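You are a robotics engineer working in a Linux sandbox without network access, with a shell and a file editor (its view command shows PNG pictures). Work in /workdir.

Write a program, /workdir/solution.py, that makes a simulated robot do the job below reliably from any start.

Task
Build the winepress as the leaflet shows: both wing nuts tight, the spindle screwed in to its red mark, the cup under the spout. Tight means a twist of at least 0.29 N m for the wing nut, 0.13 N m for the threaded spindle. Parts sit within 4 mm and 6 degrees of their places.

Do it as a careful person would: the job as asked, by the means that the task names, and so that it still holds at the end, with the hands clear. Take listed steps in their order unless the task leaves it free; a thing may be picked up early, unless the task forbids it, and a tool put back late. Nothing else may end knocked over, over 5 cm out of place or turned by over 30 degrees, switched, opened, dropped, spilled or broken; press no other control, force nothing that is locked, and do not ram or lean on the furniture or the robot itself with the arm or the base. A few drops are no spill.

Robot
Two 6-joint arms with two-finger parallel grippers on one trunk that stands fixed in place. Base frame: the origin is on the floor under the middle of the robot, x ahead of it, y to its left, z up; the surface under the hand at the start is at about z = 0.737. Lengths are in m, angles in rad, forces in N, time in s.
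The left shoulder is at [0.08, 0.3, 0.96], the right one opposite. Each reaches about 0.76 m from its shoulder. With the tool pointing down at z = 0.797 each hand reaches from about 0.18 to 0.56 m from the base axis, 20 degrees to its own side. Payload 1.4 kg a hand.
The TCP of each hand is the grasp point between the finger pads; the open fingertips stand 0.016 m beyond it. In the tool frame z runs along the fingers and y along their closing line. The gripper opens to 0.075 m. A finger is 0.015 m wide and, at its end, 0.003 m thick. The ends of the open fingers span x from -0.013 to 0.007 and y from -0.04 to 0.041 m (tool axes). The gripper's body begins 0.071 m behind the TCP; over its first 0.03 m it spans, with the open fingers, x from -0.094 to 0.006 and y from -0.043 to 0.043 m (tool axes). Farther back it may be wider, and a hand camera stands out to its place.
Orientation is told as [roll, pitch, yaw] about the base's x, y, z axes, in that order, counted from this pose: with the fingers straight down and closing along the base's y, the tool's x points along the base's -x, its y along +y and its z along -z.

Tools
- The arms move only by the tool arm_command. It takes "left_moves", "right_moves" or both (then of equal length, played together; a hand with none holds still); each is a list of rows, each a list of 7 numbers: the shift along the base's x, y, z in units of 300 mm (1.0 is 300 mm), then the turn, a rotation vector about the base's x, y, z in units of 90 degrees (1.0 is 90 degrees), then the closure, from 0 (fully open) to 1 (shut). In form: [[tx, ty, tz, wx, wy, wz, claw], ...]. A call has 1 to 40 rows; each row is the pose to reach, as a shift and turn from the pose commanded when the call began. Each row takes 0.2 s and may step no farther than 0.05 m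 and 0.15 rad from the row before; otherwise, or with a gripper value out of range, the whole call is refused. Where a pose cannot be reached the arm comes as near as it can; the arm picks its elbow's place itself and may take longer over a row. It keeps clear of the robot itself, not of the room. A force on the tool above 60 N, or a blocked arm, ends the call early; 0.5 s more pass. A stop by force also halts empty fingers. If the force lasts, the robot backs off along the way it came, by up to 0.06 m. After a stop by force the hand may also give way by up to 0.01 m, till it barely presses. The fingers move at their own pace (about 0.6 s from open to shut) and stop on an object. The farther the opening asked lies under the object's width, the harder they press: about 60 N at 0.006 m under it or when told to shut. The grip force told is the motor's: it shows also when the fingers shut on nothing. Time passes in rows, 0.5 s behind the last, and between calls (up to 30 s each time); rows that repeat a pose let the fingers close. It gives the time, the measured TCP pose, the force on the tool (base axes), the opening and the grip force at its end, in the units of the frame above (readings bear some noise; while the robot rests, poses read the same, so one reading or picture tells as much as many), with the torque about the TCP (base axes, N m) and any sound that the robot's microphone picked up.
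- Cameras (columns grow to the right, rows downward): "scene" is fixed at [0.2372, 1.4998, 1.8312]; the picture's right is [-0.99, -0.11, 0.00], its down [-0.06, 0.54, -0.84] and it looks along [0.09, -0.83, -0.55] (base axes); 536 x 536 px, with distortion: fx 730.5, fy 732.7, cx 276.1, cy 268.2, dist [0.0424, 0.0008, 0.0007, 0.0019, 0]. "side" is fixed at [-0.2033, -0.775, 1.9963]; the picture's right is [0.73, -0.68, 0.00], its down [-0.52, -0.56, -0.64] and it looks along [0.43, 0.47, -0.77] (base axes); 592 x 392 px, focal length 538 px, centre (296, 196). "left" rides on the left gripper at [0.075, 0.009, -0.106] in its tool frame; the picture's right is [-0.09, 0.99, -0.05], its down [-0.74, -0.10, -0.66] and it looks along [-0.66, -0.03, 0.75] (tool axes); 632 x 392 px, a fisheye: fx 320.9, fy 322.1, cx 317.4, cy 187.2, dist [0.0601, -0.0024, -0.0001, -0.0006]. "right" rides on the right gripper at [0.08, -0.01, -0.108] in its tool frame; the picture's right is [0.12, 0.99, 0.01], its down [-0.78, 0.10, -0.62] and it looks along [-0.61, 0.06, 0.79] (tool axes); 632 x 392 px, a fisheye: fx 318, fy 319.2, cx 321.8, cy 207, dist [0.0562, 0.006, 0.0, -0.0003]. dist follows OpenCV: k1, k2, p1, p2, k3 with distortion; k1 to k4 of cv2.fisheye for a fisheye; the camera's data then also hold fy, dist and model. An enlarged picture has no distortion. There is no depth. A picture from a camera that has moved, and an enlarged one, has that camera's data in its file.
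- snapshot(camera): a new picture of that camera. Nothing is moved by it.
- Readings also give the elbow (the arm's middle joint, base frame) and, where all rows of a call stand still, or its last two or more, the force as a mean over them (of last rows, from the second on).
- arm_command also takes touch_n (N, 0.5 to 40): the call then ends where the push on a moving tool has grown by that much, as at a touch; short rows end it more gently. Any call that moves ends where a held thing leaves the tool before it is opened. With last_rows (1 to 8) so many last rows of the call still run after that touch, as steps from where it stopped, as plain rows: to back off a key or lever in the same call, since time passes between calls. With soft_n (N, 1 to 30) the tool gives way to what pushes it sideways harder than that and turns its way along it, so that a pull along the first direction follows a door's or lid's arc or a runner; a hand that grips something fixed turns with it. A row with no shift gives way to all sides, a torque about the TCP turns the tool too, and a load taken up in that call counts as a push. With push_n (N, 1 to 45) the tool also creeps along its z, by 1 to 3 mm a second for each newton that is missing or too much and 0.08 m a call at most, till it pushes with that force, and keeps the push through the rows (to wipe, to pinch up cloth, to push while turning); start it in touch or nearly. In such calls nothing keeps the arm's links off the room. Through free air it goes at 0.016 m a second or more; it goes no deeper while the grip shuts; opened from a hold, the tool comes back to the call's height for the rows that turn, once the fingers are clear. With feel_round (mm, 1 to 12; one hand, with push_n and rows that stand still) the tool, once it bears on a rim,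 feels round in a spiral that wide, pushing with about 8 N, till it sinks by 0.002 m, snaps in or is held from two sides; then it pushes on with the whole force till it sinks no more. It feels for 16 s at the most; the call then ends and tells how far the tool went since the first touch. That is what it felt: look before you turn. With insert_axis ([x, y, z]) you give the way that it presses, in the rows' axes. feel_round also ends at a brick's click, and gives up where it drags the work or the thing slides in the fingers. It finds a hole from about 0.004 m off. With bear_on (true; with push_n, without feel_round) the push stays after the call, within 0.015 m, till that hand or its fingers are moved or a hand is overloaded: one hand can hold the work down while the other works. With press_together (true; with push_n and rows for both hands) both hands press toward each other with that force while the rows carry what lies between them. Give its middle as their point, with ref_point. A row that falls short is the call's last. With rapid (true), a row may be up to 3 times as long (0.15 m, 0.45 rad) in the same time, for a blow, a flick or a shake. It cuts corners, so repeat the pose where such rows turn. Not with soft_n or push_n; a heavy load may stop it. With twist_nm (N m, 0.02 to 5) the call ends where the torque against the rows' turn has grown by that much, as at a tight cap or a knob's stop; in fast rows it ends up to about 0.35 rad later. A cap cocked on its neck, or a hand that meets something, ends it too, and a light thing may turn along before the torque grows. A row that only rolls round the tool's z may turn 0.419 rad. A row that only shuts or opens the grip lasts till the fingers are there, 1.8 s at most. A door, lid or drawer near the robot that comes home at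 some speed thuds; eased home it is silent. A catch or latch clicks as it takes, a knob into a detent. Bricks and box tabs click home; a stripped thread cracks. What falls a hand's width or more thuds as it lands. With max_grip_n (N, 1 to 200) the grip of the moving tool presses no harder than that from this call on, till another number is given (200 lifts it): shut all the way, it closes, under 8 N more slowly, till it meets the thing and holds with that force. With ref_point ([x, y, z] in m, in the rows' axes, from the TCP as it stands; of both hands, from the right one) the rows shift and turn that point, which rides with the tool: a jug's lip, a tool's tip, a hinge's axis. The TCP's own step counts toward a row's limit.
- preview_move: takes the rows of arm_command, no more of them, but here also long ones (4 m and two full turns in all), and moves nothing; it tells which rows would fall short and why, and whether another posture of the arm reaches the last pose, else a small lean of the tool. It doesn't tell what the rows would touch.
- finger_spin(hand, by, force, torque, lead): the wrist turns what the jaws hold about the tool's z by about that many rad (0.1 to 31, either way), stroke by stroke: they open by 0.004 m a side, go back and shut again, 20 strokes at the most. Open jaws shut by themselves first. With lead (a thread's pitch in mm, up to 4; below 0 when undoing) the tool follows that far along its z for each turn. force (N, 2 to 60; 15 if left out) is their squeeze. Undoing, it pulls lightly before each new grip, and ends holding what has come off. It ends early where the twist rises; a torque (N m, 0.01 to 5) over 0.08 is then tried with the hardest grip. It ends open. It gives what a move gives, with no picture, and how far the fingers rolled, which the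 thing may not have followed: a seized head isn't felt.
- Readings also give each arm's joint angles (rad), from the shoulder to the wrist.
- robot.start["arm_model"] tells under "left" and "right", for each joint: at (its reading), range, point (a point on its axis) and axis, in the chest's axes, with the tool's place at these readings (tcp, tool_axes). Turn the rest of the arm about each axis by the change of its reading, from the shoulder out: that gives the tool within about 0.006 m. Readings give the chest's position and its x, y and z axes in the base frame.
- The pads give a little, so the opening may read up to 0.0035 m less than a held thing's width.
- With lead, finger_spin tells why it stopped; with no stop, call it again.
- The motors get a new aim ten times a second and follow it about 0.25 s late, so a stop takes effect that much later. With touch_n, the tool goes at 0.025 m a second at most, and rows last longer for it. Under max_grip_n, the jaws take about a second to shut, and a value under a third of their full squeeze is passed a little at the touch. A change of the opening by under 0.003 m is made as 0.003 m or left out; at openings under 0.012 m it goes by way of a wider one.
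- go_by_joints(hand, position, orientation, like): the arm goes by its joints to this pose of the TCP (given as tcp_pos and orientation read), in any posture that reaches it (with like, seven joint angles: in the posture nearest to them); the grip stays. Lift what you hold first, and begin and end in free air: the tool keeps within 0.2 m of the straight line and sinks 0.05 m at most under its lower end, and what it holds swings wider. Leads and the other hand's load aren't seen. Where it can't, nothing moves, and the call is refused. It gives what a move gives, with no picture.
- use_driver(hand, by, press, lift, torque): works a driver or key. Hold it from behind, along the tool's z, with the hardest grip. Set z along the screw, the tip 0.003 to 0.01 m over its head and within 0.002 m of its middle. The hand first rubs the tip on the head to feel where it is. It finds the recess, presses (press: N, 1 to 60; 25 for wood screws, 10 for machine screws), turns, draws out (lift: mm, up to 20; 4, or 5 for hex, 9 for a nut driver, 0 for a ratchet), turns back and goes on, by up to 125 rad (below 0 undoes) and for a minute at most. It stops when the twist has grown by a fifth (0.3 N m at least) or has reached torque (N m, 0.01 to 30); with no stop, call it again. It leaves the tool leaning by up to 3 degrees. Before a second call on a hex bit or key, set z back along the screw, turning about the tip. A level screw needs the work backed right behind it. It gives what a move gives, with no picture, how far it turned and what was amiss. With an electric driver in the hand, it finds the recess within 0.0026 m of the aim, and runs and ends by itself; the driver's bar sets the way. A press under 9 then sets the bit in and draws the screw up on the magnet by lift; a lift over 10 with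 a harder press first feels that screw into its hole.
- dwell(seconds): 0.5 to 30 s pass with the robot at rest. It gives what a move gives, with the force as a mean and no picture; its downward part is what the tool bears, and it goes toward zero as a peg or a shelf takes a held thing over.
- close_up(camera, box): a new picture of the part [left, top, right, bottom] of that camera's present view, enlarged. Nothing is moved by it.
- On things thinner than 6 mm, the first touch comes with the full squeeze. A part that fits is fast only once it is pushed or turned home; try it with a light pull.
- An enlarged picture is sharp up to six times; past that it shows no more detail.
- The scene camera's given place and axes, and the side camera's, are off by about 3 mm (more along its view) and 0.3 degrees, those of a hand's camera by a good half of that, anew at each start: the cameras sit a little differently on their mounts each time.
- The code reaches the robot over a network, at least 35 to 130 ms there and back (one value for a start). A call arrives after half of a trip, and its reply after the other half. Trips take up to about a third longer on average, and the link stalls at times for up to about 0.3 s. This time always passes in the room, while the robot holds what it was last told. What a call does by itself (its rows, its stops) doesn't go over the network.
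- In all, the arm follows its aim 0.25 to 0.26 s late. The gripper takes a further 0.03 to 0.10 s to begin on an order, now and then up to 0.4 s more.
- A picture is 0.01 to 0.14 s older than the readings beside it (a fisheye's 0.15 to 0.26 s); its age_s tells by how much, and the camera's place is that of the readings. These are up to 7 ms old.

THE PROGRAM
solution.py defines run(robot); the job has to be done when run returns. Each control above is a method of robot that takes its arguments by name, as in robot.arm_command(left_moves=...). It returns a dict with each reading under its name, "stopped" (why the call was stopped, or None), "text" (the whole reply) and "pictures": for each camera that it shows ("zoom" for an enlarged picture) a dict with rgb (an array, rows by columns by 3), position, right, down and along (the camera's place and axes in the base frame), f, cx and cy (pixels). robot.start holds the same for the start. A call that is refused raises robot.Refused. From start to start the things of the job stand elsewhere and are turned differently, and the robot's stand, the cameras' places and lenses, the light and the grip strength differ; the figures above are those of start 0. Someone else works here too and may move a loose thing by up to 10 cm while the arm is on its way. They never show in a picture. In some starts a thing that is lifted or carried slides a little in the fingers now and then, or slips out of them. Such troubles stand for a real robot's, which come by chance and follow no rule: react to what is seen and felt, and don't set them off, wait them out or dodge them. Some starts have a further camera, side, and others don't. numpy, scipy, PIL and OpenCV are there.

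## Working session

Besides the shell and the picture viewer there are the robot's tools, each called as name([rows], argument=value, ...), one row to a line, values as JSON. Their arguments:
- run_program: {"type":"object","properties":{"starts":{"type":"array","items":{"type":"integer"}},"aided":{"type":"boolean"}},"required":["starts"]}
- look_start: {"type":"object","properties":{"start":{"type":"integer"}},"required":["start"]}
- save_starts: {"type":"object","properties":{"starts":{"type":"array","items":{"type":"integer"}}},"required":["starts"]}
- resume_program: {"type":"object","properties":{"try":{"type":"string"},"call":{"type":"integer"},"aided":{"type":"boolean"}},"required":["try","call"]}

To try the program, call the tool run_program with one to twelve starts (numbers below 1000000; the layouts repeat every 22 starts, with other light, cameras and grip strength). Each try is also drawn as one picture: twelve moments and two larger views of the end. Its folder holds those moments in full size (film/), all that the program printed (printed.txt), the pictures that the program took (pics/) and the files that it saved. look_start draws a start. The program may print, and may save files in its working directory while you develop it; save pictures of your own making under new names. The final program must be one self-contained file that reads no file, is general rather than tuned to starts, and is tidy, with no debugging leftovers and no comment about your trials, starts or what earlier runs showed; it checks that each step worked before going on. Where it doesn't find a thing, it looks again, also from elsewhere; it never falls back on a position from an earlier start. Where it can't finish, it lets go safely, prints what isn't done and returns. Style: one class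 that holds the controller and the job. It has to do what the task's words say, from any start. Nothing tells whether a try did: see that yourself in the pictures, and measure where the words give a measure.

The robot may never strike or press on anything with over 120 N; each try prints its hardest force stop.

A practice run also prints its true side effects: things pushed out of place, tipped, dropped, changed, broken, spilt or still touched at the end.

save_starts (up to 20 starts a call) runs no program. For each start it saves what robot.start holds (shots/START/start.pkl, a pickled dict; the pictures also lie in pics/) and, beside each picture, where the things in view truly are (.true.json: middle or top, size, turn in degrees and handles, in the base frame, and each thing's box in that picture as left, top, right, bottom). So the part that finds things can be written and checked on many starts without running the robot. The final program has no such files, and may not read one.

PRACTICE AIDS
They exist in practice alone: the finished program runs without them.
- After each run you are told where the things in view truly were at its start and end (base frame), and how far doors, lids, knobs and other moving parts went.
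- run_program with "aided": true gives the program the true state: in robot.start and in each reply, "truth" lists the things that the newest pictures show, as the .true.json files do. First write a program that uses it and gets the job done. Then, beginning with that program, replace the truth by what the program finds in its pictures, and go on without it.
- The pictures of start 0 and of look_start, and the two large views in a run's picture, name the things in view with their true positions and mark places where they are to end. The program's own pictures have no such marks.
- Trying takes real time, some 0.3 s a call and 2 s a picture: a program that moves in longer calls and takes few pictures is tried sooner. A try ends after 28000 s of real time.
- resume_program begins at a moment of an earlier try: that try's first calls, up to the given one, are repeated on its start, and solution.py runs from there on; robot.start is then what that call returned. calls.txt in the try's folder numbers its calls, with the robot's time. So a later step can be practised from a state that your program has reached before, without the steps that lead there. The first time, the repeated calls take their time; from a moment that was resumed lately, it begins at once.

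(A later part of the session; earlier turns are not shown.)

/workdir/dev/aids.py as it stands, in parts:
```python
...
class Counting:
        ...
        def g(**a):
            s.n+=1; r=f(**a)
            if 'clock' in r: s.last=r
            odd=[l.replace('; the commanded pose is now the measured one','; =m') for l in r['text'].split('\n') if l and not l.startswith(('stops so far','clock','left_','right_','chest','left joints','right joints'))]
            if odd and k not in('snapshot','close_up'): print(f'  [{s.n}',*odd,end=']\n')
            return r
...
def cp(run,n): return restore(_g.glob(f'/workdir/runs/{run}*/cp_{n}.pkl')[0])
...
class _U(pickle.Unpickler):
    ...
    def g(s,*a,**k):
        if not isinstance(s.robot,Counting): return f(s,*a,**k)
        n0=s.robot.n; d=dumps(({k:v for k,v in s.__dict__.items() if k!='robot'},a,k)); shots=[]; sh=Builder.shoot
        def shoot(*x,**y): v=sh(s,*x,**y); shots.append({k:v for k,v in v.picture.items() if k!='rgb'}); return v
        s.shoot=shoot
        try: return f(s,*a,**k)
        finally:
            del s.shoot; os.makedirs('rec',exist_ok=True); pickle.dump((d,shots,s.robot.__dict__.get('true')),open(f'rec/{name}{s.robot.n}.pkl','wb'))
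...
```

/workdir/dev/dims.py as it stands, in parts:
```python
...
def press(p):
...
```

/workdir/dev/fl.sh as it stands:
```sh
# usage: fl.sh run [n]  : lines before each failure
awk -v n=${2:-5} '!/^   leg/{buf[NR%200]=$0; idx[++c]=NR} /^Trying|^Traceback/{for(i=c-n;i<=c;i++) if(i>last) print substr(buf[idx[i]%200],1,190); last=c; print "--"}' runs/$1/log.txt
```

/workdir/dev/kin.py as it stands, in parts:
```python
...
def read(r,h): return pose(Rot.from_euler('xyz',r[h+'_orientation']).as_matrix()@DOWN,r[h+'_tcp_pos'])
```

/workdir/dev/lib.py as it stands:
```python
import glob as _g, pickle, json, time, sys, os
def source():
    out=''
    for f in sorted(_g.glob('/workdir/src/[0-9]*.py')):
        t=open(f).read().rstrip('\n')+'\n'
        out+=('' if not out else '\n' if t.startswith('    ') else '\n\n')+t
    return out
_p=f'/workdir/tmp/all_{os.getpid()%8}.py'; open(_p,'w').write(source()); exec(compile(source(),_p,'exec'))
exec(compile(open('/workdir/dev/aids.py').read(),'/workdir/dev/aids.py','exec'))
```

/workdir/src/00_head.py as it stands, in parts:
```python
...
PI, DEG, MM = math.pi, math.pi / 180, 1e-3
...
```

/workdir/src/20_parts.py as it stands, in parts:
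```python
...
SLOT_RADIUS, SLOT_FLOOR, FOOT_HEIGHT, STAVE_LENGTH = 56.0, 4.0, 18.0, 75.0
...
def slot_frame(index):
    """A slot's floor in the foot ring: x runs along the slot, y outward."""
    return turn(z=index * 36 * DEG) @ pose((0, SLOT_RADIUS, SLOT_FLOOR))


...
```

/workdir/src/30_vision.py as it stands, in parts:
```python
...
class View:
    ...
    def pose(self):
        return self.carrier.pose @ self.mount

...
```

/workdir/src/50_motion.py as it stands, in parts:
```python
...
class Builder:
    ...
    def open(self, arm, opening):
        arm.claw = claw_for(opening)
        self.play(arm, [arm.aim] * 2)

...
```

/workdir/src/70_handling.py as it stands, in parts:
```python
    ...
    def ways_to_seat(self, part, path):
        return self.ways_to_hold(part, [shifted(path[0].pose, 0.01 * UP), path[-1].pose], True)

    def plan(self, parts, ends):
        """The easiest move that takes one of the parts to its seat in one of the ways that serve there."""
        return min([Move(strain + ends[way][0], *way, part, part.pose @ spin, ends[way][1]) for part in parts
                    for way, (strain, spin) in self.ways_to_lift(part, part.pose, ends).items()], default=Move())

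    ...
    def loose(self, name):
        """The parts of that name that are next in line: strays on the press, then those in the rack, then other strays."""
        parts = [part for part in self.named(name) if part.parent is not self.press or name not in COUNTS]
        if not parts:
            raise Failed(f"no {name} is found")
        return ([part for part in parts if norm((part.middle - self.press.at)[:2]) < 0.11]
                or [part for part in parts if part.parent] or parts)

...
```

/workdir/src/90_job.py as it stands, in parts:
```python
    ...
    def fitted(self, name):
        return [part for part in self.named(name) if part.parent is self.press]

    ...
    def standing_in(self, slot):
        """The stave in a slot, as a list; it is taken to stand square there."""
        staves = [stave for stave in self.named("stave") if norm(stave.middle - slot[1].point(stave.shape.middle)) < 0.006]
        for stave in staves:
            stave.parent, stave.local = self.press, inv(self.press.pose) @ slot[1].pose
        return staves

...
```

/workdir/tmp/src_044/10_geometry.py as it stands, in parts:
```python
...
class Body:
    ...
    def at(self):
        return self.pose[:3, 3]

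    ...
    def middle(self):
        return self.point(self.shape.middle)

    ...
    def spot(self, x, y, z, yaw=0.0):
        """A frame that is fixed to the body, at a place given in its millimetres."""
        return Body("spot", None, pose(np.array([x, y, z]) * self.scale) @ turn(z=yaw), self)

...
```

```bash
cd /workdir; grep -v "^   leg" runs/048_start45/log.txt | awk '/look over the staves/,/set the beam/' | cut -c1-170 | head -70
```

```text
61 59 62 55 65 56 65 64 56 61 61 top ring 1.55 0 [0.685, 0.223, 0.748]; beam 1.47 0 [0.446, -0.16, 0.753]; plate 1.45 0 [0.71, 0.401, 0.771]; block 1.59 0 [0.378, -0.392,
plan top ring 1.4 left 90 43 1.5; -;
  look778 l[0.1 1.8 -1.1|-0.2 -0.0 -0.0] top [-1.2 -0.2 0.0|0.1 0.0 -0.0] 70/61
  look780 l[0.3 0.0 0.2|0.0 -0.0 0.0] top [0.0 0.5 -0.2|0.0 -0.1 0.0] 68/62
closed 22.8 23.1 [0.2 0.3 0.1|-0.2 -0.1 -0.0]
  look784 l[0.0 0.0 0.0|0.0 0.0 0.0] top [0.5 0.1 -0.1|0.1 0.0 -0.0] 64/64
in hand [-0.1 -0.6 0.2|-0.4 -0.2 -0.0]
  look790 l[0.8 -1.1 0.4|0.1 0.2 0.4] top [0.0 0.1 -0.0|-0.0 -0.0 -0.0] 68/64
line up [-3.7 0.9 -5.6|1.0 -0.0 0.6]
  look796 l[3.0 0.2 1.2|0.1 0.4 -0.1] top [-0.2 0.2 -0.1|0.1 -0.0 -0.1] 68/64
line up [0.7 0.4 3.0|0.2 -0.1 0.0]
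  look802 l[-1.0 1.4 -0.6|-0.3 -0.2 -0.0] top [0.0 -0.1 0.0|-0.0 0.0 0.0] 66/63
line up [1.0 0.4 -0.9|0.0 -0.2 0.0]
seek [0.3 1.6 -4.5|0.2 0.0 -0.4] [ 0.2  0.  -1.3]
  look806 l[-0.2 1.0 -0.6|-0.1 -0.0 -0.1] top [0.0 -0.1 -0.0|-0.0 -0.1 0.0] 68/65
line up [-0.1 -0.7 -1.5|-0.1 -0.0 0.2]
  look809 l[-0.0 0.1 -0.2|-0.0 0.0 0.0] top [0.0 0.0 -0.0|-0.0 0.0 -0.0] 68/65
seat [0.7 0.7 1.6|-0.2 -0.1 -0.0]
  look813 l[-0.2 -2.7 1.2|0.5 -0.1 0.3] top [-0.5 -0.2 -1.3|0.3 0.2 0.0] 71/67
seat [0.3 0.5 -1.3|0.1 0.0 -0.0]
## set the top ring real 1784: call 813 t=1097.6
plan plate -; 3.9 left 0 53 1.5;
  look817 l[-0.6 -0.6 -0.3|0.1 -0.0 -0.1] plat[-1.3 2.5 -0.0|0.0 -0.1 -0.0] 61/61
  look819 l[0.6 0.1 -0.0|-0.0 0.1 0.0] plat[-0.2 -0.3 0.0|-0.0 -0.1 -0.1] 58/58
closed 26.2 27.0 [2.2 0.6 -1.1|0.1 0.4 0.2]
  look823 l[0.0 0.0 0.0|0.0 0.0 0.0] plat[-1.6 -0.7 -0.0|-0.1 1.5 -0.0] 61/61
in hand [0.4 0.2 -0.3|0.0 1.6 0.1]
  look826 l[-0.4 -0.1 0.1|-0.0 -0.1 -0.1] plat[-0.1 -0.1 -0.1|-0.0 0.1 -0.0] 61/63
plate 1.42 0 [0.653, 0.346, 0.771]; plan plate 2.8 left 0 43 6; -;
  look839 l[-1.6 -2.2 -0.7|0.5 -0.2 -0.5] plat[0.2 -1.7 -0.0|-0.0 -0.1 -0.1] 64/63
  look841 l[0.7 -0.7 -0.2|0.2 0.2 0.1] plat[0.7 0.0 -0.0|-0.0 -0.1 -0.0] 56/57
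closed 26.2 27.0 [1.1 0.1 -0.3|-0.0 0.2 -0.1]
  look846 l[0.0 0.0 0.0|0.0 0.0 0.0] plat[-0.7 0.7 1.2|-0.1 1.2 -0.0] 52/52
in hand [-0.5 0.1 -0.4|0.2 1.4 -0.1]
  look850 l[1.3 -0.0 0.1|-0.2 0.3 0.5] plat[-1.1 0.2 0.2|0.0 -1.2 0.0] top [-0.0 0.3 -0.0|-0.1 -0.0 0.0] 54/61
line up [7.0 -2.4 -6.4|-0.6 -0.2 -0.0]
  look856 l[-1.0 -0.4 -0.8|0.0 -0.1 -0.0] plat[0.1 0.0 -0.1|0.2 -0.1 0.0] top [0.1 0.6 -0.0|-0.0 -0.0 0.0] 61/63
line up [2.5 -0.4 6.2|-0.3 -0.7 -0.0]
  look862 l[1.1 -0.3 1.1|-0.0 0.2 0.1] plat[-0.0 -0.0 -0.1|0.0 0.0 0.0] top [2.4 4.2 -0.0|-0.0 -0.0 -0.0] 61/63
line up [2.4 0.3 13.2|-0.4 -2.0 -0.1]
  look868 l[0.5 -0.1 -0.2|-0.0 0.1 -0.0] plat[-0.0 0.1 0.0|0.1 -0.0 -0.0] top [0.1 0.1 -0.0|-0.0 0.0 0.0] 61/63
line up [2.6 -1.2 5.1|-0.4 -0.7 -0.2]
  look874 l[-0.1 0.2 0.2|-0.1 -0.0 -0.1] plat[0.1 -0.1 -0.0|-0.0 -0.1 0.0] top [0.3 0.6 -0.0|-0.0 0.0 0.0] 61/63
line up [2.5 -0.6 6.5|-0.1 -0.9 -0.1]
  look880 l[-1.0 0.3 -1.1|-0.1 -0.1 -0.0] plat[-0.1 0.0 0.0|0.0 0.0 -0.0] top [-0.3 -0.4 -0.0|-0.0 0.0 0.0] 61/63
line up [2.7 -1.2 4.9|-0.2 -0.7 -0.1]
seek [-2.3 -0.4 -10.9|0.2 0.6 -0.0] [ 3.2 -2.1 -1.6]
  look888 l[0.6 1.0 0.2|-0.1 0.1 0.0] plat[0.2 -0.2 0.8|-0.4 -0.6 0.0] foot[0.1 0.7 0.0|0.0 0.0 0.2] 44/60
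line up [3.6 -1.8 2.8|0.0 -0.9 0.1]
  look892 l[1.5 0.3 0.7|-0.0 0.2 -0.2] plat[1.6 0.1 -0.3|0.0 -2.3 -0.0] foot[0.1 0.2 0.0|0.0 0.0 0.1] 57/60
line up [-0.7 -0.8 2.0|-0.1 2.0 -0.1]
  look898 l[1.7 -0.9 0.1|0.1 0.3 0.1] plat[0.4 0.3 0.2|-0.0 -0.4 -0.0] foot[-0.0 -0.0 0.0|0.0 -0.0 -0.0] 57/62
line up [2.5 0.2 2.3|0.1 -0.1 -0.1]
  look902 l[-1.6 0.4 -0.5|-0.1 -0.3 -0.1] plat[-0.5 -0.3 -0.0|-0.0 0.2 0.0] foot[0.0 0.1 -0.0|-0.0 -0.0 -0.0] 56/61
line up [-0.8 -0.3 -1.9|-0.3 0.2 0.2]
seek [2.6 -0.1 -7.6|0.3 -0.3 -0.4] [-3.8  1.9 -2.3]
  look906 l[0.3 -0.9 0.1|0.1 0.0 0.1] plat[-1.0 0.3 0.4|0.8 2.0 0.0] 62/62
line up [0.3 0.0 0.2|-1.1 -1.9 0.4]
  look912 l[1.4 -0.7 0.9|-0.0 0.2 0.1] plat[0.1 -0.0 -0.1|0.1 -0.0 0.0] 65/61
line up [-0.4 1.0 1.6|-0.1 0.1 0.1]
  look918 l[-0.5 0.3 -0.6|-0.0 -0.0 -0.1] plat[-0.1 -0.0 0.1|0.0 0.0 0.0] 67/61
line up [1.2 -0.6 -0.3|-0.0 -0.1 -0.1]
  look924 l[0.2 -0.5 -0.1|0.0 0.0 0.2] plat[-0.1 0.1 0.0|0.0 0.1 -0.0] 66/60
line up [0.0 -0.8 -0.6|-0.1 -0.2 0.1]
  look927 l[0.1 0.2 -0.0|-0.0 0.0 -0.1] plat[-0.4 -0.6 -0.0|-0.2 0.2 0.0] 64/61
seat [-1.0 -0.2 3.1|-0.2 0.4 0.0]
  look931 l[-0.1 0.5 0.5|-0.0 -0.1 -0.1] plat[0.3 0.8 1.0|1.2 -1.3 0.0] 69/63
seat [-0.7 0.6 1.0|1.0 -0.9 0.0]
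## set the plate real 2035: call 931 t=1213.9
plan beam 1.8 right 105 53 0; -;
```

```bash
cd /workdir && bash dev/fl.sh 048_start29 22 | cut -c1-200 | head -90
```

```text
seek [0.1 -0.2 -2.9|0.4 0.0 -0.4] [-2.4 -3.7  8.4]
  look314 l[-0.8 0.1 0.3|-0.0 -0.2 -0.1] stav[0.0 -0.8 0.0|-0.4 -0.1 0.2] 71/64
seek [0.2 -0.4 -2.0|-0.0 -0.1 0.1] [-1.9 -2.2  4.3]
seek [-0.0 -0.2 -2.2|-0.2 -0.0 -0.2] [-2.2 -1.5  4.1]
  look318 l[-0.1 -0.3 -0.2|0.1 -0.1 0.1] stav[-0.0 -0.2 -0.0|-0.1 0.0 0.1] 72/64
seek [-0.1 -0.2 -2.1|-0.1 -0.2 -0.2] [-1.1 -4.   6.8]
seek [0.1 -0.4 -2.2|-0.1 -0.1 -0.0] [-1.2 -2.3  7.5]
  look322 l[-0.1 -0.1 -0.0|0.0 -0.0 -0.0] stav[-0.0 -0.4 0.0|-0.1 0.0 0.0] 72/64
seek [0.1 -0.6 -2.2|-0.1 -0.1 -0.1] [-2.2 -1.8  7. ]
seek [0.0 0.1 -2.6|-0.3 -0.2 -0.1] [-2.6 -3.6  9.5]
  look327 l[0.8 0.1 0.4|-0.0 0.1 0.1] stav[0.1 0.8 0.0|0.4 0.0 -0.3] foot[-0.0 0.0 0.0|-0.0 -0.0 -0.0] 70/65
line up [0.4 -0.2 -0.3|-0.1 -0.2 0.2]
seek [0.7 1.7 -1.7|0.5 -0.2 -0.1] [-2.6  0.6  4.1]
  look331 l[-0.4 -0.4 -0.7|0.1 -0.1 0.0] stav[-0.1 0.2 0.1|0.3 0.0 -0.1] 71/65
seek [1.0 1.0 -1.0|0.9 -0.1 -0.2] [-1.1 -0.5  4.1]
seek [0.2 0.2 -2.0|0.7 0.1 -0.2] [-3.9 -0.2  4.2]
  look335 l[-0.1 -0.1 0.1|-0.0 -0.1 -0.0] stav[0.1 -1.0 -0.2|-0.7 -0.1 0.3] 73/65
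seek [0.1 -0.5 -2.2|0.2 -0.0 0.2] [-0.2 -2.6  7.1]
seek [0.1 -0.4 -2.4|0.2 -0.3 0.1] [-1.5 -1.8  6.8]
  look339 l[-0.1 -0.2 -0.1|0.0 -0.0 -0.0] stav[-0.0 -0.4 0.0|-0.2 0.0 0.1] 72/64
seek [0.1 -0.6 -2.2|0.2 -0.1 0.3] [-0.5 -2.8  6.6]
seek [0.1 -0.5 -2.2|0.2 -0.1 0.1] [-0.7 -2.6  7.7]
Trying to set stave 3: the stave does not go into its place.
--
seat [0.3 0.3 0.1|0.1 -0.0 0.0]
  look451 l[0.8 1.8 1.5|-0.4 0.1 -0.0] stav[-0.2 -0.4 0.3|-0.5 0.4 -0.3] 64/59
seat [0.2 -0.3 0.3|-0.5 0.2 0.0]
plan stave 2.4 right 0 76 0; -;
  look456 r[0.9 2.2 -0.9|-0.3 0.1 -0.2] stav[-0.0 0.1 0.0|-0.2 -0.0 0.2] 78/58
  look458 r[1.2 0.5 -0.3|-0.1 -0.0 -0.2] stav[0.0 0.2 -0.1|0.1 0.0 0.1] 70/56
closed 9.2 10.0 [0.9 -0.3 -0.3|0.2 0.3 0.0]
  look463 r[0.0 0.0 0.0|0.0 0.0 0.0] stav[-2.6 0.1 1.0|-0.4 3.2 0.0] 68/68
in hand [-1.4 -0.1 0.6|0.4 3.3 -0.3]
  look469 r[-0.6 0.5 -0.2|-0.1 -0.1 0.0] stav[2.6 0.6 0.5|0.5 -3.0 0.2] foot[0.7 -0.1 -0.0|0.0 -0.0 0.0] 65/52
line up [-7.3 -1.1 -15.5|-0.9 3.8 -0.2]
  look475 r[0.4 -1.2 -0.0|0.3 -0.1 -0.0] stav[0.2 0.0 0.2|-0.0 0.1 0.1] foot[0.1 -0.1 0.0|0.0 0.1 -0.0] 61/55
line up [0.6 1.2 1.1|0.2 -0.1 -0.0]
  look481 r[-0.3 -0.9 0.0|0.1 -0.1 0.0] stav[0.1 0.1 -0.1|0.0 0.1 0.0] foot[-0.1 -0.1 0.0|0.0 0.0 -0.1] 59/55
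line up [-0.7 0.6 -0.5|-0.1 0.2 0.1]
seek [-1.0 -0.7 -6.8|-0.1 0.6 -0.0] [-0.2 -0.4  0.5]
  look485 r[-0.6 1.4 -0.1|-0.1 -0.1 0.2] stav[-0.3 0.2 -0.3|0.2 -0.3 0.1] 58/54
seat [0.4 -0.3 -0.6|0.2 -0.3 0.0]
  look490 r[1.6 -1.5 0.2|0.3 0.2 -0.1] stav[-1.1 0.7 -0.7|-0.5 0.0 0.5] 60/53
seat [-0.0 -0.9 -0.7|-0.4 -0.4 -0.0]
## set stave 4 real 1170: call 490 t=649.5
plan stave -; -;
Trying to set stave 5: no way to take the stave to its place.
--
## FAIL: call 490 t=649.5
61 62 61 68 55 top ring 1.57 0 [0.649, 0.408, 0.745]; beam 1.51 0 [0.485, -0.138, 0.75]; plate 1.46 0 [0.417, 0.668, 0.767]; block 1.65 0 [0.406, -0.319, 0.756]; stave 1.5 0 [0.527, 0.293, 0
Trying to set stave 5: no way to take the stave to its place.
--
## FAIL: call 516 t=694.5
66 60 63 70 55 top ring 1.58 0 [0.649, 0.408, 0.745]; beam 1.49 0 [0.484, -0.138, 0.75]; plate 1.39 0 [0.418, 0.669, 0.767]; block 1.61 0 [0.406, -0.319, 0.756]; stave 1.55 0 [0.527, 0.293, 
Trying to set stave 5: no way to take the stave to its place.
--
## FAIL: call 542 t=760.6
59 63 67 70 53 top ring 1.57 0 [0.648, 0.408, 0.745]; beam 1.46 0 [0.484, -0.138, 0.75]; plate 1.46 0 [0.417, 0.668, 0.767]; block 1.62 0 [0.406, -0.32, 0.756]; stave 1.51 0 [0.527, 0.292, 0
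Trying to set stave 5: no way to take the stave to its place.
--
## FAIL: call 567 t=824.8
62 61 67 69 53 top ring 1.57 0 [0.649, 0.408, 0.745]; beam 1.46 0 [0.484, -0.138, 0.75]; plate 1.43 0 [0.417, 0.668, 0.767]; block 1.6 0 [0.406, -0.319, 0.756]; stave 1.52 0 [0.527, 0.292, 0
Trying to set stave 5: no way to take the stave to its place.
--
```

```bash
cd /workdir && sed -n 1,60p src/20_parts.py | cut -c1-190; grep -n "^def \|^class " dev/lib.py; ls runs/048_start29 | grep cp_ | tr '\n' ' '; ls runs/048_start45 | grep cp_ | tr '\n' ' '; sed -n 852,862p runs/048_start45/calls.txt | cut -c1-250
```

```text
# ---------------------------------------------------------------- the kit (in millimetres, at its nominal size)

BOARD_TOP, TRAY_TOP, SHOULDER, STUD_TOP, POST_Y, CUP_X = 11.5, 61.8, 185.0, 211.5, 92.0, -122.0
SLOT_RADIUS, SLOT_FLOOR, FOOT_HEIGHT, STAVE_LENGTH = 56.0, 4.0, 18.0, 75.0
CONE_TOP, TOP_HEIGHT, GROOVE = 84.0, 15.2, 9.0
STAVE_TOP = TRAY_TOP + SLOT_FLOOR + STAVE_LENGTH
BEAM_HEIGHT, BUSH_TOP, RED_MARK, HANDLE_Z = 13.7, 23.8, 25.0, 94.0
RACK_PLACES = [(x, y, 6.0) for x in (-30, 30) for y in (-90, -45, 0, 45, 90)]
TOP_RIM, NO_RIMS = {"rims": (False, True)}, {"rims": (False, False)}


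def press_shape():
    """Board, tray and posts. The origin is on the table, under the middle of the tray; the spout points to -x."""
    solids = [box("board", (-159.5, 93.8), 134.3, (0, BOARD_TOP)),
              rod("board", 26.3, (0, BOARD_TOP + 0.2), pose((CUP_X, 0, 0)), **TOP_RIM),
              rod("cream", 29.2, (0, BOARD_TOP + 0.1), pose((CUP_X, 0, 0)), **TOP_RIM),
              box("cream", 85, 125, (58, TRAY_TOP), rims=(True, False)),
              box("cream", (81.5, 85), 125, (TRAY_TOP, 70), **TOP_RIM),
              box("cream", (-105.8, -85), 11.2, (58, TRAY_TOP))]
    for side in (1, -1):
        post = pose((0, side * POST_Y, 0))
        solids += [box("cream", 85, (side * 121.5, side * 125), (TRAY_TOP, 70), **TOP_RIM),
                   box("cream", (-85, -81.5), (side * 11.2, side * 125), (TRAY_TOP, 70), **TOP_RIM),
                   box("cream", (-105.8, -81.5), (side * 7.8, side * 11.2), (TRAY_TOP, 70), **TOP_RIM),
                   rod("steel", 10, (TRAY_TOP, 74), post, rims=(True, False)),
                   rod("steel", (10, 6), (74, 84), post, **NO_RIMS),
                   rod("steel", 6, (84, SHOULDER), post, **TOP_RIM),
                   rod("steel", 3.9, (SHOULDER, STUD_TOP), post, **TOP_RIM)]
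        solids += [rod("red", (11.5, 8), (BOARD_TOP, 58), pose((x, side * 105, 0))) for x in (65, -65)]
        solids += [rod("steel", 5.3, (BOARD_TOP, 15.3), pose((x, side * 120, 0)), **TOP_RIM) for x in (-145.2, -100.2)]
    return Shape(solids)


def slot_frame(index):
    """A slot's floor in the foot ring: x runs along the slot, y outward."""
    return turn(z=index * 36 * DEG) @ pose((0, SLOT_RADIUS, SLOT_FLOOR))


def foot_shape():
    solids = [rod("red", 68.6, (0, FOOT_HEIGHT))]
    for end in (1, -1):
        solids += [box("red", (end * 64, end * 100.7), (side * 11.1, side * 16.8), (0, 11.7)) for side in (1, -1)]
        solids.append(box("red", (end * 64, end * 81), 11.1, (0, 11.7)))
    slots = [box("red", 13.3, 5.3, (0, FOOT_HEIGHT - SLOT_FLOOR), slot_frame(k), **TOP_RIM) for k in range(10)]
    return Shape(solids, [rod("red", 46.3, (0, FOOT_HEIGHT))] + slots)


def nut_shape():
    wing = [(6.5, 4), (14.2, 6), (20.8, 14), (20.8, 18.8), (18, 22), (13, 21.5), (6.5, 12)]
    wings = [Solid("brass", wing, wing, -2, 2, turn(z=angle) @ turn(x=PI / 2)) for angle in (0, PI)]
    return Shape([rod("brass", (8.8, 7), (0, 12.5))] + wings, [rod("brass", 4.1, (0, 12.5))])


def spindle_shape():
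    return Shape([rod("steel", 5.85, (0, RED_MARK), rims=(True, False)), rod("mark", 6, (RED_MARK, 29.8)),
                  rod("steel", 5.85, (29.8, 85), **NO_RIMS), rod("steel", 10, (85, 101.3)),
                  rod("black", 5.8, (-28.2, 28.2), pose((0, 0, HANDLE_Z)) @ turn(y=PI / 2))])


SHAPES = {
2:def source():
cp_103.pkl cp_141.pkl cp_173.pkl cp_26.pkl cp_343.pkl cp_413.pkl cp_490.pkl cp_516.pkl cp_542.pkl cp_567.pkl cp_591.pkl cp_119.pkl cp_1316.pkl cp_1335.pkl cp_151.pkl cp_181.pkl cp_1832.pkl cp_2090.pkl cp_2127.pkl cp_2153.pkl cp_226.pkl cp_26.pkl cp_285.pkl cp_287.pkl cp_348.pkl cp_358.pkl cp_393.pkl cp_556.pkl cp_591.pkl cp_621.pkl cp_663.pkl cp_699.pkl cp_748.pkl cp_774.pkl cp_813.pkl cp_931.pkl cp_966.pkl 852 1152.7 s arm_command
853 1153.8 s arm_command
854 1155.2 s arm_command
855 1155.2 s close_up
856 1155.3 s close_up
857 1156.6 s arm_command
858 1157.5 s arm_command
859 1158.5 s arm_command
860 1159.5 s arm_command
861 1159.5 s close_up
862 1159.6 s close_up
```

```bash
cd /workdir && cat dev/lib.py | sed -n 1,200p | grep -A14 "^def why\|^def who\|^def cp\|^def replay\|^def topview" | cut -c1-200; cat dev/build.py; ls dev
```

```text
"""build.py [experiment.py] [NAME=VALUE ...] -> /workdir/solution.py"""
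import sys
exec(open('/workdir/dev/lib.py').read().split('_p=')[0])
text=source()
for a in sys.argv[1:]:
    if a==sys.argv[1]: text+='\n'+open('/workdir/dev/aids.py').read()
    text+='\n'+(a if '=' in a else open(a).read())+'\n'
compile(text,'solution.py','exec'); open('/workdir/solution.py','w').write(text); print(len(text.splitlines()),'lines')
aids.py
arm0.py
base.py
bench0.py
bench1.py
build.py
c1.py
c2.py
dimfit.py
dims.pkl
dims.py
dims2.pkl
e1.py
e2.py
e3.py
ed.py
f1.py
f2.py
fit2.py
fl.sh
go.py
handfit.py
kin.py
lib.py
p1.py
sim.py
sk.py
t1.py
t2.py
t3.py
t4.py
t5.py
t6.py
t7.py
x1.py
x10.py
x2.py
x3.py
x4.py
x5.py
x6.py
x7.py
x8.py
x9.py
x_survey.py
xs.py
```

```bash
cd /workdir && cat dev/lib.py | cut -c1-200; cat dev/aids.py | cut -c1-260; cat dev/base.py | cut -c1-240; sed -n 60,100p src/20_parts.py | cut -c1-190
```

```text
import glob as _g, pickle, json, time, sys, os
def source():
    out=''
    for f in sorted(_g.glob('/workdir/src/[0-9]*.py')):
        t=open(f).read().rstrip('\n')+'\n'
        out+=('' if not out else '\n' if t.startswith('    ') else '\n\n')+t
    return out
_p=f'/workdir/tmp/all_{os.getpid()%8}.py'; open(_p,'w').write(source()); exec(compile(source(),_p,'exec'))
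exec(compile(open('/workdir/dev/aids.py').read(),'/workdir/dev/aids.py','exec'))
import pickle, json, time, sys, os, glob as _g
from PIL import Image
np.set_printoptions(precision=2,suppress=True,linewidth=170)
def draw(view,outlines,sc=1):
    im=cv2.resize(view.picture['rgb'],None,fx=sc,fy=sc,interpolation=cv2.INTER_CUBIC)
    for o in outlines:
        if o.view is not view or not len(o): continue
        uv=(view.project(o.body.point(o.local))+0.5)*sc-0.5
        for k,u in enumerate(uv):
            c=(255,255,0) if o.match is None else ((0,255,255) if o.match[k]>0.4 else (255,0,255))
            if np.abs(u).max()<9000: cv2.circle(im,(int(u[0]*16),int(u[1]*16)),6,c,-1,cv2.LINE_AA,4)
    return im
def tile(ims,nc,f='/workdir/tmp/m1.png'):
    H=max(i.shape[0] for i in ims); W=max(i.shape[1] for i in ims); nr=(len(ims)+nc-1)//nc
    o=np.zeros((H*nr,W*nc,3),np.uint8)
    for k,im in enumerate(ims): o[(k//nc)*H:(k//nc)*H+im.shape[0],(k%nc)*W:(k%nc)*W+im.shape[1]]=im
    Image.fromarray(o).save(f)
def truth(i):
    seen={}
    for f in _g.glob(f'/workdir/shots/{i}/pics/*.true.json'):
        for t in json.load(open(f))['things']: seen[(t['name'],tuple(t['centre']))]=t
    return list(seen.values())
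def tw(t): return np.r_[t[:3]/MM,t[3:]/DEG].round(1)
Builder.note=lambda s,*a,**k: print(*a,flush=True,**k)
class Fake:
    def __init__(s,start): s.start=start
def survey_of(i):
    log=pickle.load(open(sorted(_g.glob(f'/workdir/runs/00[89]_start{i}/survey.pkl'))[-1],'rb'))
    b=Builder(Fake(log['start'])); A={a.name:a for a in b.arms}
    return b,[(A[n],View(p,Body('h',gripper_shape(4),read),A[n].mount)) for n,read,p in log['shots']],log
def true_scale(i):
    t={x['name']:x for x in truth(i)}
    return t['cross beam']['size'][0]/0.216, t['slotted foot ring']['foot_top_z'][0]
NAMES={'slotted foot ring':'foot ring','beech stave':'stave','grooved top ring':'top ring','pressing plate':'plate','cross beam':'beam','juice cup':'cup','wing nut':'wing nut'}
def true_world(i):
    sc,z=true_scale(i); out=[]
    for t in truth(i):
        n=NAMES[t['name']]
        if n!='wing nut': out.append(Body(n,SHAPES[n],pose((*t['centre'][:2],z+(n=='stave')*0.006*sc))@turn(z=t['yaw']*DEG),scale=sc*MM))
    return out
import io
class _P(pickle.Pickler):
    def persistent_id(s,o):
        if isinstance(o,Shape):
            return next((('S',n) for n,x in SHAPES.items() if x is o),None)
        if isinstance(o,type) and o.__name__ in('Body','Arm','Shape','Solid','View','Grasp','Outline','Plan'): return ('C',o.__name__)
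class _U(pickle.Unpickler):
    def persistent_load(s,k): return SHAPES[k[1]] if k[0]=='S' else globals()[k[1]]
def dumps(o): f=io.BytesIO(); _P(f).dump(o); return f.getvalue()
def loads(d): return _U(io.BytesIO(d)).load()
def dump(b): return dumps({k:v for k,v in b.__dict__.items() if k!='robot'})
def restore(f,robot=None,cls=None):
    cls=cls or Builder; b=cls.__new__(cls); b.__dict__.update(loads(pickle.load(open(f,'rb')))); b.robot=robot
    for k,v in dict(misses=[],surveys=1,mishaps=collections.Counter(),tight=[]).items(): b.__dict__.setdefault(k,v)
    for a in b.arms:
        a.__dict__.pop("socket",None); a.__dict__.setdefault("squeeze",0); a.limits[4]=(-1.35,1.35)
        if a.aim.ndim==2:
            a.aim=a.inverse(a.aim); a.lead=np.zeros(6); a.droop=np.array([0,-6,22,-21,0,0])*1e-3; a.command=a.forward(a.aim-a.droop)
    return b
def why(b,arm,T,opening,ignore=()):
    q=arm.solve(T); B=arm.balls(q,opening); w=np.clip(0.15*norm(B[:,:3]-T[:3,3],axis=1),0.004,0.02); g=b.gaps(B,ignore); k=np.argmin(g/w)
    body=min([x for x in b.scene+[b.trunk] if x not in ignore],key=lambda x:x.distance(B[k:k+1,:3])[0])
    return f"slack {arm.slack(q):.2f} gap {g[k]*1e3:.1f}/{w[k]*1e3:.0f} ball {(carry(inv(T),B[k,:3])*1e3).round()} {body.name}"
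class _P(pickle.Pickler):
    def persistent_id(s,o):
        if isinstance(o,Shape): return next((('S',n) for n,x in SHAPES.items() if x is o),None)
        if isinstance(o,type) and o.__name__ in('Body','Arm','Shape','Solid','View','Grip','Outline'): return ('C',o.__name__)
class Counting:
    """dev proxy: counts calls"""
    def __init__(s,robot,n=0): s.r=robot; s.n=n; s.start=robot.start; s.Refused=robot.Refused; s.last=robot.start
    def __getattr__(s,k):
        f=getattr(s.r,k)
        def g(**a):
            s.n+=1; r=f(**a)
            if 'clock' in r: s.last=r
            odd=[l.replace('; the commanded pose is now the measured one','; =m') for l in r['text'].split('\n') if l and not l.startswith(('stops so far','clock','left_','right_','chest','left joints','right joints'))]
            if odd and k not in('snapshot','close_up'): print(f'  [{s.n}',*odd,end=']\n')
            return r
        return g
def mark(b,label):
    pickle.dump(dump(b),open(f'cp_{b.robot.n}.pkl','wb')); print(f'## {label}: call {b.robot.n} t={b.robot.last.get("clock")}',flush=True)
def begin(robot,cp=None):
    if not cp: return Builder(Counting(robot))
    run,n=cp; return restore(_g.glob(f'/workdir/runs/{run}*/cp_{n}.pkl')[0],Counting(robot,n))
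_look=Builder.look
QUIET=False
def _look2(s,views,doubts,marks=(),reach=0.005,sure=0.45):
    h0=[a.hand.pose for a in s.arms]; p0=[p.local for p in doubts]
    r=_look(s,views,doubts,marks,reach,sure); n=getattr(s.robot,'n',0); o=s.__dict__.pop('outlines')
    if not QUIET: print(f'  look{n}',*[f'{a.name[0]}{tw(offset(h,a.hand.pose))}' for a,h in zip(s.arms,h0) if views[0].carrier is a.hand],*[f'{p.name[:4]}{tw(offset(q,p.local))}' for p,q in zip(doubts,p0)],*['%d/%d'%t for t in s.tries])
    tile([draw(v,o) for v in views],len(views),f'look{n}.jpg')
    return r
Builder.look=_look2
def tw(t): return '['+' '.join(f'{x:.1f}' for x in t[:3]/MM)+'|'+' '.join(f'{x:.1f}' for x in t[3:]/DEG)+']'
def pic(run,n):
    f=_g.glob(f'/workdir/runs/{run}*/pics/{n:03d}_*.png')[0]; p=json.load(open(f[:-3]+'json')); p['rgb']=np.array(Image.open(f).convert('RGB')); return p
def cp(run,n): return restore(_g.glob(f'/workdir/runs/{run}*/cp_{n}.pkl')[0])
def plot(series,W=1250,H=130,lim=None,label=''):
    im=np.full((H,W,3),255,np.uint8); lo,hi=lim or (min(np.min(s) for s in series),max(np.max(s) for s in series))
    Y=lambda y:(H-4-(np.asarray(y)-lo)/(hi-lo+1e-9)*(H-8)); cv2.line(im,(0,int(Y(0))),(W,int(Y(0))),(200,200,200)); im[-1]=0
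    for s,c in zip(series,((0,0,0),(255,0,0),(0,150,0),(0,0,255),(200,150,0))):
        P=np.c_[np.linspace(3,W-3,len(s)),Y(s)]; cv2.polylines(im,[(P*16).astype(np.int32)],False,c,1,cv2.LINE_AA,4)
    cv2.putText(im,f'{label} {lo:.1f}..{hi:.1f}',(2,10),0,0.35,(0,0,0)); return im
def resync(b,n):
    b.robot.n=n
    for a in b.arms:
        a.update(b.robot.start); a.aim=a.joints; a.command=a.forward(a.aim+a.lead-a.droop)
def topview(b,extra=(),px=420):
    X,Y=np.meshgrid(np.linspace(.95,.15,int(.8*px)),np.linspace(.65,-.7,int(1.35*px)),indexing='ij'); P=np.c_[X.ravel(),Y.ravel(),0*X.ravel()+.75]; e=np.array([.5,0,20.])
    d,c,n=cast(b.scene+[b.trunk]+list(extra),e,unit(P-e)); C=np.array([x or (255,255,255) for x in COLOURS.values()],np.uint8)
    return C[c].reshape(*X.shape,3)
def who(b,arm,q,only=None):
    load = None if arm.held is None else arm.held.skin(arm.held.local)
    B=arm.balls(q,arm.opening,load); bodies=only or [x for x in b.scene+[b.trunk] if x is not arm.held]
    G=np.array([x.distance(B[:,:3],0.2)-B[:,3] for x in bodies]); i,k=np.unravel_index(G.argmin(),G.shape)
    return f'{G.min()*1e3:.0f} ball{k}{(B[k]*1e3).round().astype(int).tolist()} {bodies[i].name} other {b.other(arm).apart(B)*1e3-40:.0f}'
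class _P(pickle.Pickler):
    def persistent_id(s,o):
        if isinstance(o,Shape): return next((('S',n) for n,x in SHAPES.items() if x is o),None)
        if isinstance(o,View): return ('V',{k:v for k,v in o.picture.items() if k!='rgb'},o.picture['rgb'].shape,o.carrier,o.mount)
        if isinstance(o,type) and o.__name__ in('Body','Arm','Shape','Solid','View','Grip','Outline','Move'): return ('C',o.__name__)
class _U(pickle.Unpickler):
    def persistent_load(s,k):
        if k[0]=='V':
            p=dict(k[1]); p['rgb']=np.array(Image.open(p['file']).convert('RGB')) if 'file' in p else np.zeros(k[2],np.uint8); return View(p,k[3],k[4])
        return SHAPES.get(k[1]) if k[0]=='S' else globals()[k[1]]
_ga=Counting.__getattr__
def _ga2(s,k):
    g=_ga(s,k)
    def h(**a):
        r=g(**a)
        for p in (r.get('pictures') or {}).values():
            os.makedirs('rec',exist_ok=True); p['file']=os.path.abspath(f'rec/p{s.n}.png'); cv2.imwrite(p['file'],p['rgb'][...,::-1],[cv2.IMWRITE_PNG_COMPRESSION,1])
        if r.get('pictures') and r.get('truth'): s.__dict__['true']=r['truth']
        return r
    return h
Counting.__getattr__=_ga2
def recorded(name):
    f=getattr(Builder,name)
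    def g(s,*a,**k):
        if not isinstance(s.robot,Counting): return f(s,*a,**k)
        n0=s.robot.n; d=dumps(({k:v for k,v in s.__dict__.items() if k!='robot'},a,k)); shots=[]; sh=Builder.shoot
        def shoot(*x,**y): v=sh(s,*x,**y); shots.append({k:v for k,v in v.picture.items() if k!='rgb'}); return v
        s.shoot=shoot
        try: return f(s,*a,**k)
        finally:
            del s.shoot; os.makedirs('rec',exist_ok=True); pickle.dump((d,shots,s.robot.__dict__.get('true')),open(f'rec/{name}{s.robot.n}.pkl','wb'))
    setattr(Builder,name,g)
for _n in ('inspect','sight','get_bearings'): recorded(_n)
def replay(f):
    """-> builder (whose shoot gives the recorded pictures), args, kwargs, truth"""
    d,shots,true=pickle.load(open(f,'rb')); st,a,k=loads(d); b=Builder.__new__(Builder); b.__dict__.update(st); b.robot=None; it=iter(shots*9)
    def shoot(arm,*x,**y): p=dict(next(it)); p['rgb']=np.array(Image.open(p['file']).convert('RGB')); return View(p,arm.hand,arm.mount)
    if 'inspect' in f and isinstance(a[1],Body): a=a[:1]+a[2:]
    b.shoot=shoot; return b,a,k,true

def rezero(b):
    for a in b.arms: a.droop=np.array([0,-5,18,-18,0,0])*1e-3; a.aim=a.joints; a.command=a.forward(a.aim+a.lead-a.droop)
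def views_of(i):
    d,V=pickle.load(open(f'/workdir/state/views{i}.pkl','rb')); b=Builder.__new__(Builder); b.__dict__.update(loads(d)); b.robot=None
    return b,[View(p,Body('hand',gripper_shape(4),l),m) for p,l,m in V]
def chartpic(c,layer=1):
    M=np.linalg.inv(np.array([[1,0.4,0.12],[-1,0.4,0.12],[0,-0.8,0.12]])); im=np.clip(np.exp((c.tones[layer]+TONES[PAINT['green']])@M)-10,0,255)
    return (im*(0.45+0.55*(c.open&(c.known[0,...,0]>.3)))[...,None]).astype(np.uint8)[::-1,::-1].copy()
import numpy as np, cv2, pickle, json, glob
from scipy.spatial.transform import Rotation as Rot
def load(i): return pickle.load(open(f'/workdir/shots/{i}/start.pkl','rb'))
def truth(i):
    seen={}
    for f in glob.glob(f'/workdir/shots/{i}/pics/*.true.json'):
        for t in json.load(open(f))['things']:
            seen[(t['name'],tuple(t['centre']))]=t
    return list(seen.values())
def proj(p,X):
    R=np.array([p['right'],p['down'],p['along']]); Y=(X-p['position'])@R.T
    x=Y[...,0]/Y[...,2]; y=Y[...,1]/Y[...,2]; m=p.get('model')
    if m=='fisheye':
        r=np.hypot(Y[...,0],Y[...,1])+1e-12; th=np.arctan2(r,Y[...,2]); k=p['dist']; t2=th*th
        td=th*(1+t2*(k[0]+t2*(k[1]+t2*(k[2]+t2*k[3])))); x=Y[...,0]/r*td; y=Y[...,1]/r*td
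    elif m=='radial':
        k1,k2,p1,p2,k3=p['dist']; r2=x*x+y*y; g=1+r2*(k1+r2*(k2+r2*k3))
        x,y=x*g+2*p1*x*y+p2*(r2+2*x*x),y*g+p1*(r2+2*y*y)+2*p2*x*y
    return np.stack([p['f']*x+p['cx'],p.get('fy',p['f'])*y+p['cy']],-1)
SHAPES = {
    "press": press_shape(), "foot ring": foot_shape(), "wing nut": nut_shape(), "spindle": spindle_shape(),
    "stave": Shape([box("beech", 13, 5, (0.4, STAVE_LENGTH - 0.4))]),
    "rack": Shape([box("rack", 55, 112, (0, 20))],
                  [box("rack", 14, 6, (0, 14), pose(place), **TOP_RIM) for place in RACK_PLACES]),
    "full rack": Shape([box("rack", 55, 112, (0, 20))]
                       + [box("beech", 13, 5, (0, STAVE_LENGTH), pose(place), **TOP_RIM) for place in RACK_PLACES]),
    "top ring": Shape([rod("red", 68.5, (0, 15.2))], [rod("red", 46.4, (0, 15.2))]),
    "plate": Shape([rod("beech", 43.9, (0, 15.5)), rod("steel", 12.9, (15.5, 58))]),
    "beam": Shape([box("red", 107.9, 13.9, (0, 13.6)), rod("brass", 13.3, (13.6, 23.8))],
                  [rod("red", 7.6, (0, 23.8))] + [rod("red", 4.4, (0, 13.6), pose((x, 0, 0))) for x in (POST_Y, -POST_Y)]),
    "cup": Shape([rod("enamel", (23.9, 26), (0, 41.6))], [rod("enamel", 23.8, (3, 41.6), **TOP_RIM)]),
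    "block": Shape([box("rack", 28, 28, (0, 36))]),
    "leaflet": Shape([Solid("paper", *[[(0, 0), (215, 0), (160, 278)]] * 2, -223, 223, turn(x=PI / 2))]),
    "table": Shape([box("green", (-260, 400), 640, (-30, 0))]),
    "trunk": Shape([box("dark", (-200, 178), 450, (-900, -97)), rod("dark", 50, (-110, 900), pose((-50, 0, 0)))]
                   + [rod("dark", 68, (-110, 50), pose((60, y, 0))) for y in (300, -300)]),
}

COUNTS = {"stave": 10, "wing nut": 2}

# How a part may be tipped (degrees about x and y) as it lies on the table, and over how much of a turn to look for it.
TIPPED = {"wing nut": [(98, 0), (116, 0), (0, 0)], "spindle": [(87.3, 0)], "stave": [(90, 0), (0, 90), (0, 0)],
          "block": [(0, 0), (90, 0)]}
FALLEN = {"beam": [(90, 0)], "cup": [(87, 0)], "plate": [(126, 0)]}
PERIOD = {"press": PI / 2, "leaflet": PI / 2, "top ring": 0, "plate": 0, "cup": 0, "wing nut": 2 * PI, "spindle": 2 * PI}


def rests(name, scale, fallen=False):
    """The poses in which a part may lie on the table with its middle over the origin."""
    for x, y in TIPPED.get(name, [(0, 0)]) + FALLEN.get(name, []) * fallen:
        frame = turn(x * DEG, y * DEG)
        middle = carry(frame, SHAPES[name].middle) * (name != "leaflet")
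        yield shifted(frame, -scale * np.r_[middle[:2], carry(frame, SHAPES[name].corners)[:, 2].min()])


# ---------------------------------------------------------------- the gripper (in millimetres, tool axes)

# Sections of a finger: z, its span along x, and how far its inner and outer faces lie beyond the opening.
FINGER = [(16, -5, 4.9, 0, 2.9), (-9, -28, 5.2, 0.6, 7.1), (-42, -57.5, 5.6, 2.7, 20.2), (-54, -80, 5.8, 3.4, 24.8),
          (-66, -94, 6, 4, 26)]
```

```bash
cd /workdir && cat > tmp/a1.py <<'E'
exec(open('/workdir/dev/lib.py').read())
b=cp('048_start29',490)
print(b.press.at,b.scale,[ (a.name,(a.errors[6:12]*1e3).round()) for a in b.arms])
for t in b.things: print(t.name,t.middle.round(3),t.parent.name if t.parent else None, round(t.pose[2,2],2))
foot=b.fitted('foot ring')[0]
for k in range(10):
    slot=[foot.spot(*slot_frame(k)[:2,3],z,k*36*DEG) for z in (FOOT_HEIGHT,SLOT_FLOOR)]
    st=b.loose('stave'); ends=b.ways_to_seat(st[0],slot)
    print(k,slot[1].at.round(3),len(b.standing_in(slot)),len(st),[(a.name[0],g.at,g.azimuth,g.tilt,round(v[0],1)) for (a,g),v in sorted(ends.items(),key=lambda e:e[1][0])[:4]], round(b.plan(st,ends).strain,1))
E
python3 tmp/a1.py | cut -c1-230; grep -v "^   leg\|^  look" runs/048_start29/log.txt | awk '/set stave 2/,/FAIL/' | cut -c1-150 | head -40
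```

```text
[0.55 0.12 0.74] 0.0010038965552858568 [('left', array([  3.,  -3.,  -6., -14.,  15., -21.])), ('right', array([  4.,  -4., -11.,  25.,  23.,  61.]))]
press [0.52 0.12 0.84] None 1.0
rack [0.42 0.42 0.75] None 1.0
stave [0.41 0.32 0.78] rack 1.0
stave [0.4  0.37 0.78] rack 1.0
stave [0.39 0.46 0.78] rack 1.0
stave [0.59 0.16 0.84] press 1.0
stave [0.57 0.07 0.84] press 1.0
stave [0.46 0.38 0.78] rack 1.0
stave [0.6  0.13 0.84] press 1.0
stave [0.45 0.47 0.78] rack 1.0
stave [0.6  0.09 0.84] press 1.0
leaflet [0.87 0.48 0.87] None 1.0
foot ring [0.55 0.12 0.81] press 1.0
top ring [0.65 0.41 0.74] None 1.0
beam [ 0.48 -0.14  0.75] None 1.0
plate [0.42 0.67 0.77] None 1.0
block [ 0.41 -0.32  0.76] None 1.0
stave [0.53 0.29 0.78] None 1.0
wing nut [ 0.35 -0.07  0.74] None -0.14
wing nut [ 0.4  -0.24  0.74] None -0.14
spindle [ 0.53 -0.35  0.75] None 0.05
cup [0.37 0.05 0.76] None 1.0
0 [0.49 0.12 0.8 ] 0 5 [('l', (0, 0, 65), 0, 38, np.float64(0.5)), ('l', (0, 0, 65), 0, 32, np.float64(0.6)), ('l', (0, 0, 65), 0, 43, np.float64(0.6)), ('l', (0, 0, 65), 90, 32, np.float64(0.6))] 1.0
1 [0.51 0.09 0.8 ] 0 5 [('l', (0, 0, 65), 0, 38, np.float64(0.4)), ('l', (0, 0, 65), 0, 43, np.float64(0.4)), ('l', (0, 0, 65), 0, 32, np.float64(0.5)), ('l', (0, 0, 65), 0, 48, np.float64(0.5))] 0.9
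2 [0.54 0.07 0.8 ] 0 5 [('l', (0, 0, 65), 0, 48, np.float64(0.5)), ('l', (0, 0, 65), 0, 53, np.float64(0.5)), ('l', (0, 0, 65), 0, 58, np.float64(0.5)), ('l', (0, 0, 65), 0, 64, np.float64(0.5))] 0.9
3 [0.57 0.07 0.8 ] 1 5 [('r', (-7, 0, 66), 0, 76, np.float64(1.2)), ('l', (-7, 0, 66), 0, 76, np.float64(1.6))] inf
4 [0.6  0.09 0.8 ] 1 5 [('l', (0, 0, 73), 90, 70, np.float64(2.0)), ('l', (0, 0, 73), 90, 43, np.float64(2.0)), ('l', (0, 0, 73), 90, 48, np.float64(2.0)), ('l', (0, 0, 73), 90, 38, np.float64(2.0))] 3.8
5 [0.61 0.13 0.8 ] 1 5 [('l', (0, 0, 73), 90, 53, np.float64(2.1)), ('l', (0, 0, 73), 90, 48, np.float64(2.1)), ('l', (0, 0, 73), 90, 58, np.float64(2.1)), ('l', (0, 0, 73), 90, 64, np.float64(2.2))] 4.0
6 [0.59 0.16 0.8 ] 1 5 [('l', (0, 0, 73), 90, 53, np.float64(2.0)), ('l', (0, 0, 73), 90, 58, np.float64(2.1)), ('r', (0, 0, 73), 90, 64, np.float64(2.1)), ('l', (0, 0, 73), 90, 48, np.float64(2.1))] 3.9
7 [0.56 0.18 0.8 ] 0 5 [] inf
8 [0.53 0.17 0.8 ] 0 5 [('l', (0, 0, 65), 0, 48, np.float64(0.5)), ('l', (0, 0, 65), 0, 53, np.float64(0.6)), ('l', (0, 0, 65), 0, 58, np.float64(0.6)), ('r', (0, 0, 65), 0, 76, np.float64(0.6))] 1.0
9 [0.5  0.15 0.8 ] 0 5 [('l', (0, 0, 65), 90, 32, np.float64(0.5)), ('l', (0, 0, 65), 90, 38, np.float64(0.5)), ('l', (0, 0, 65), 90, 43, np.float64(0.5)), ('l', (0, 0, 65), 90, 48, np.float64(0.5))] 1.1
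## set stave 2 real 422: call 173 t=245.2
plan stave 3.9 left 90 48 8; 4.7 left 0 15 0;
closed 25.2 26.1 [0.0 0.7 0.2|-0.1 0.1 -0.1]
in hand [-1.6 -0.1 0.1|-1.0 4.1 0.3]
line up [1.4 -3.9 -11.7|-2.6 -0.1 -0.6]
line up [-1.9 2.1 0.9|0.0 -0.1 0.3]
line up [2.3 0.1 1.8|0.2 -0.2 -0.5]
line up [1.2 -1.3 -0.2|-0.3 -0.1 -0.3]
line up [-0.1 -0.1 -0.2|0.0 0.0 -0.1]
seek [-1.5 2.4 -2.6|0.8 0.5 -0.3] [-3.9  0.1  6. ]
seek [-0.1 0.9 -1.1|1.7 0.6 -0.5] [-1.6 -0.4  4.4]
seek [0.0 1.5 -1.0|1.6 0.7 -0.3] [-2.6  1.7 -0.2]
seek [0.1 -0.3 -2.1|0.6 0.2 0.5] [ 0.1 -1.5  5.3]
seek [-0.2 0.1 -2.1|0.5 0.2 0.5] [ 0.5 -2.6  5.6]
seek [0.1 -0.5 -2.1|0.4 0.2 0.6] [-0.2 -2.4  6.6]
seek [-0.2 -0.1 -2.3|0.4 0.1 0.5] [-0.1 -1.4  7. ]
line up [-0.1 -0.8 -1.4|-0.3 -0.1 0.3]
line up [-2.9 -1.3 -2.0|-0.1 0.7 -0.1]
line up [-1.2 -1.5 -2.6|0.0 0.3 -0.2]
line up [-0.0 -2.5 0.2|-0.5 0.1 -0.0]
line up [1.4 -0.0 2.4|0.2 -0.3 -0.1]
line up [-0.2 0.6 0.3|0.0 -0.2 0.3]
seek [-0.7 1.9 -2.6|0.8 0.2 0.4] [-2.5 -0.9  6.3]
seek [0.7 0.8 -0.9|1.2 -0.0 0.1] [ 0.4 -2.9  4.5]
seek [-0.6 0.5 -1.7|1.0 -0.0 0.2] [-1.9 -2.1  4.4]
seek [-0.1 -0.6 -2.2|0.4 -0.0 0.5] [ 0.5 -3.2  4.8]
seek [-0.4 -0.3 -2.3|0.4 -0.3 0.6] [-1.2 -2.7  5.5]
seek [-0.1 -0.6 -2.2|0.1 0.1 0.6] [-4.3 -0.7  3.6]
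seek [-0.5 -0.4 -2.5|0.2 -0.0 0.6] [-1.1 -3.6  7.2]
line up [3.9 0.9 -0.3|-0.5 -0.9 0.6]
line up [-0.2 0.4 -0.3|0.4 0.1 -0.2]
seek [-0.2 0.1 -3.3|0.1 0.0 -0.0] [-2.5 -1.9  4.9]
seek [0.1 -0.2 -2.0|-0.1 -0.1 0.3] [ 0.6 -3.2  5.1]
seek [-0.0 -0.4 -2.4|-0.1 0.1 0.2] [-0.7 -2.7  6.2]
seek [-0.1 -0.4 -2.1|0.0 -0.1 0.3] [-1.  -3.   5.1]
seek [-0.1 -0.6 -2.5|-0.0 -0.1 0.5] [-2.  -2.2  6.7]
seek [-0.1 -0.5 -2.3|-0.2 0.0 0.4] [-1.3 -3.   6.8]
seek [-0.2 -0.5 -2.5|-0.1 0.1 0.4] [-1.3 -3.5  8.9]
line up [0.3 -0.4 -0.8|-0.1 -0.2 0.2]
seek [0.2 0.7 -2.3|0.3 -0.1 -0.1] [-1.9 -1.3  3.9]
```

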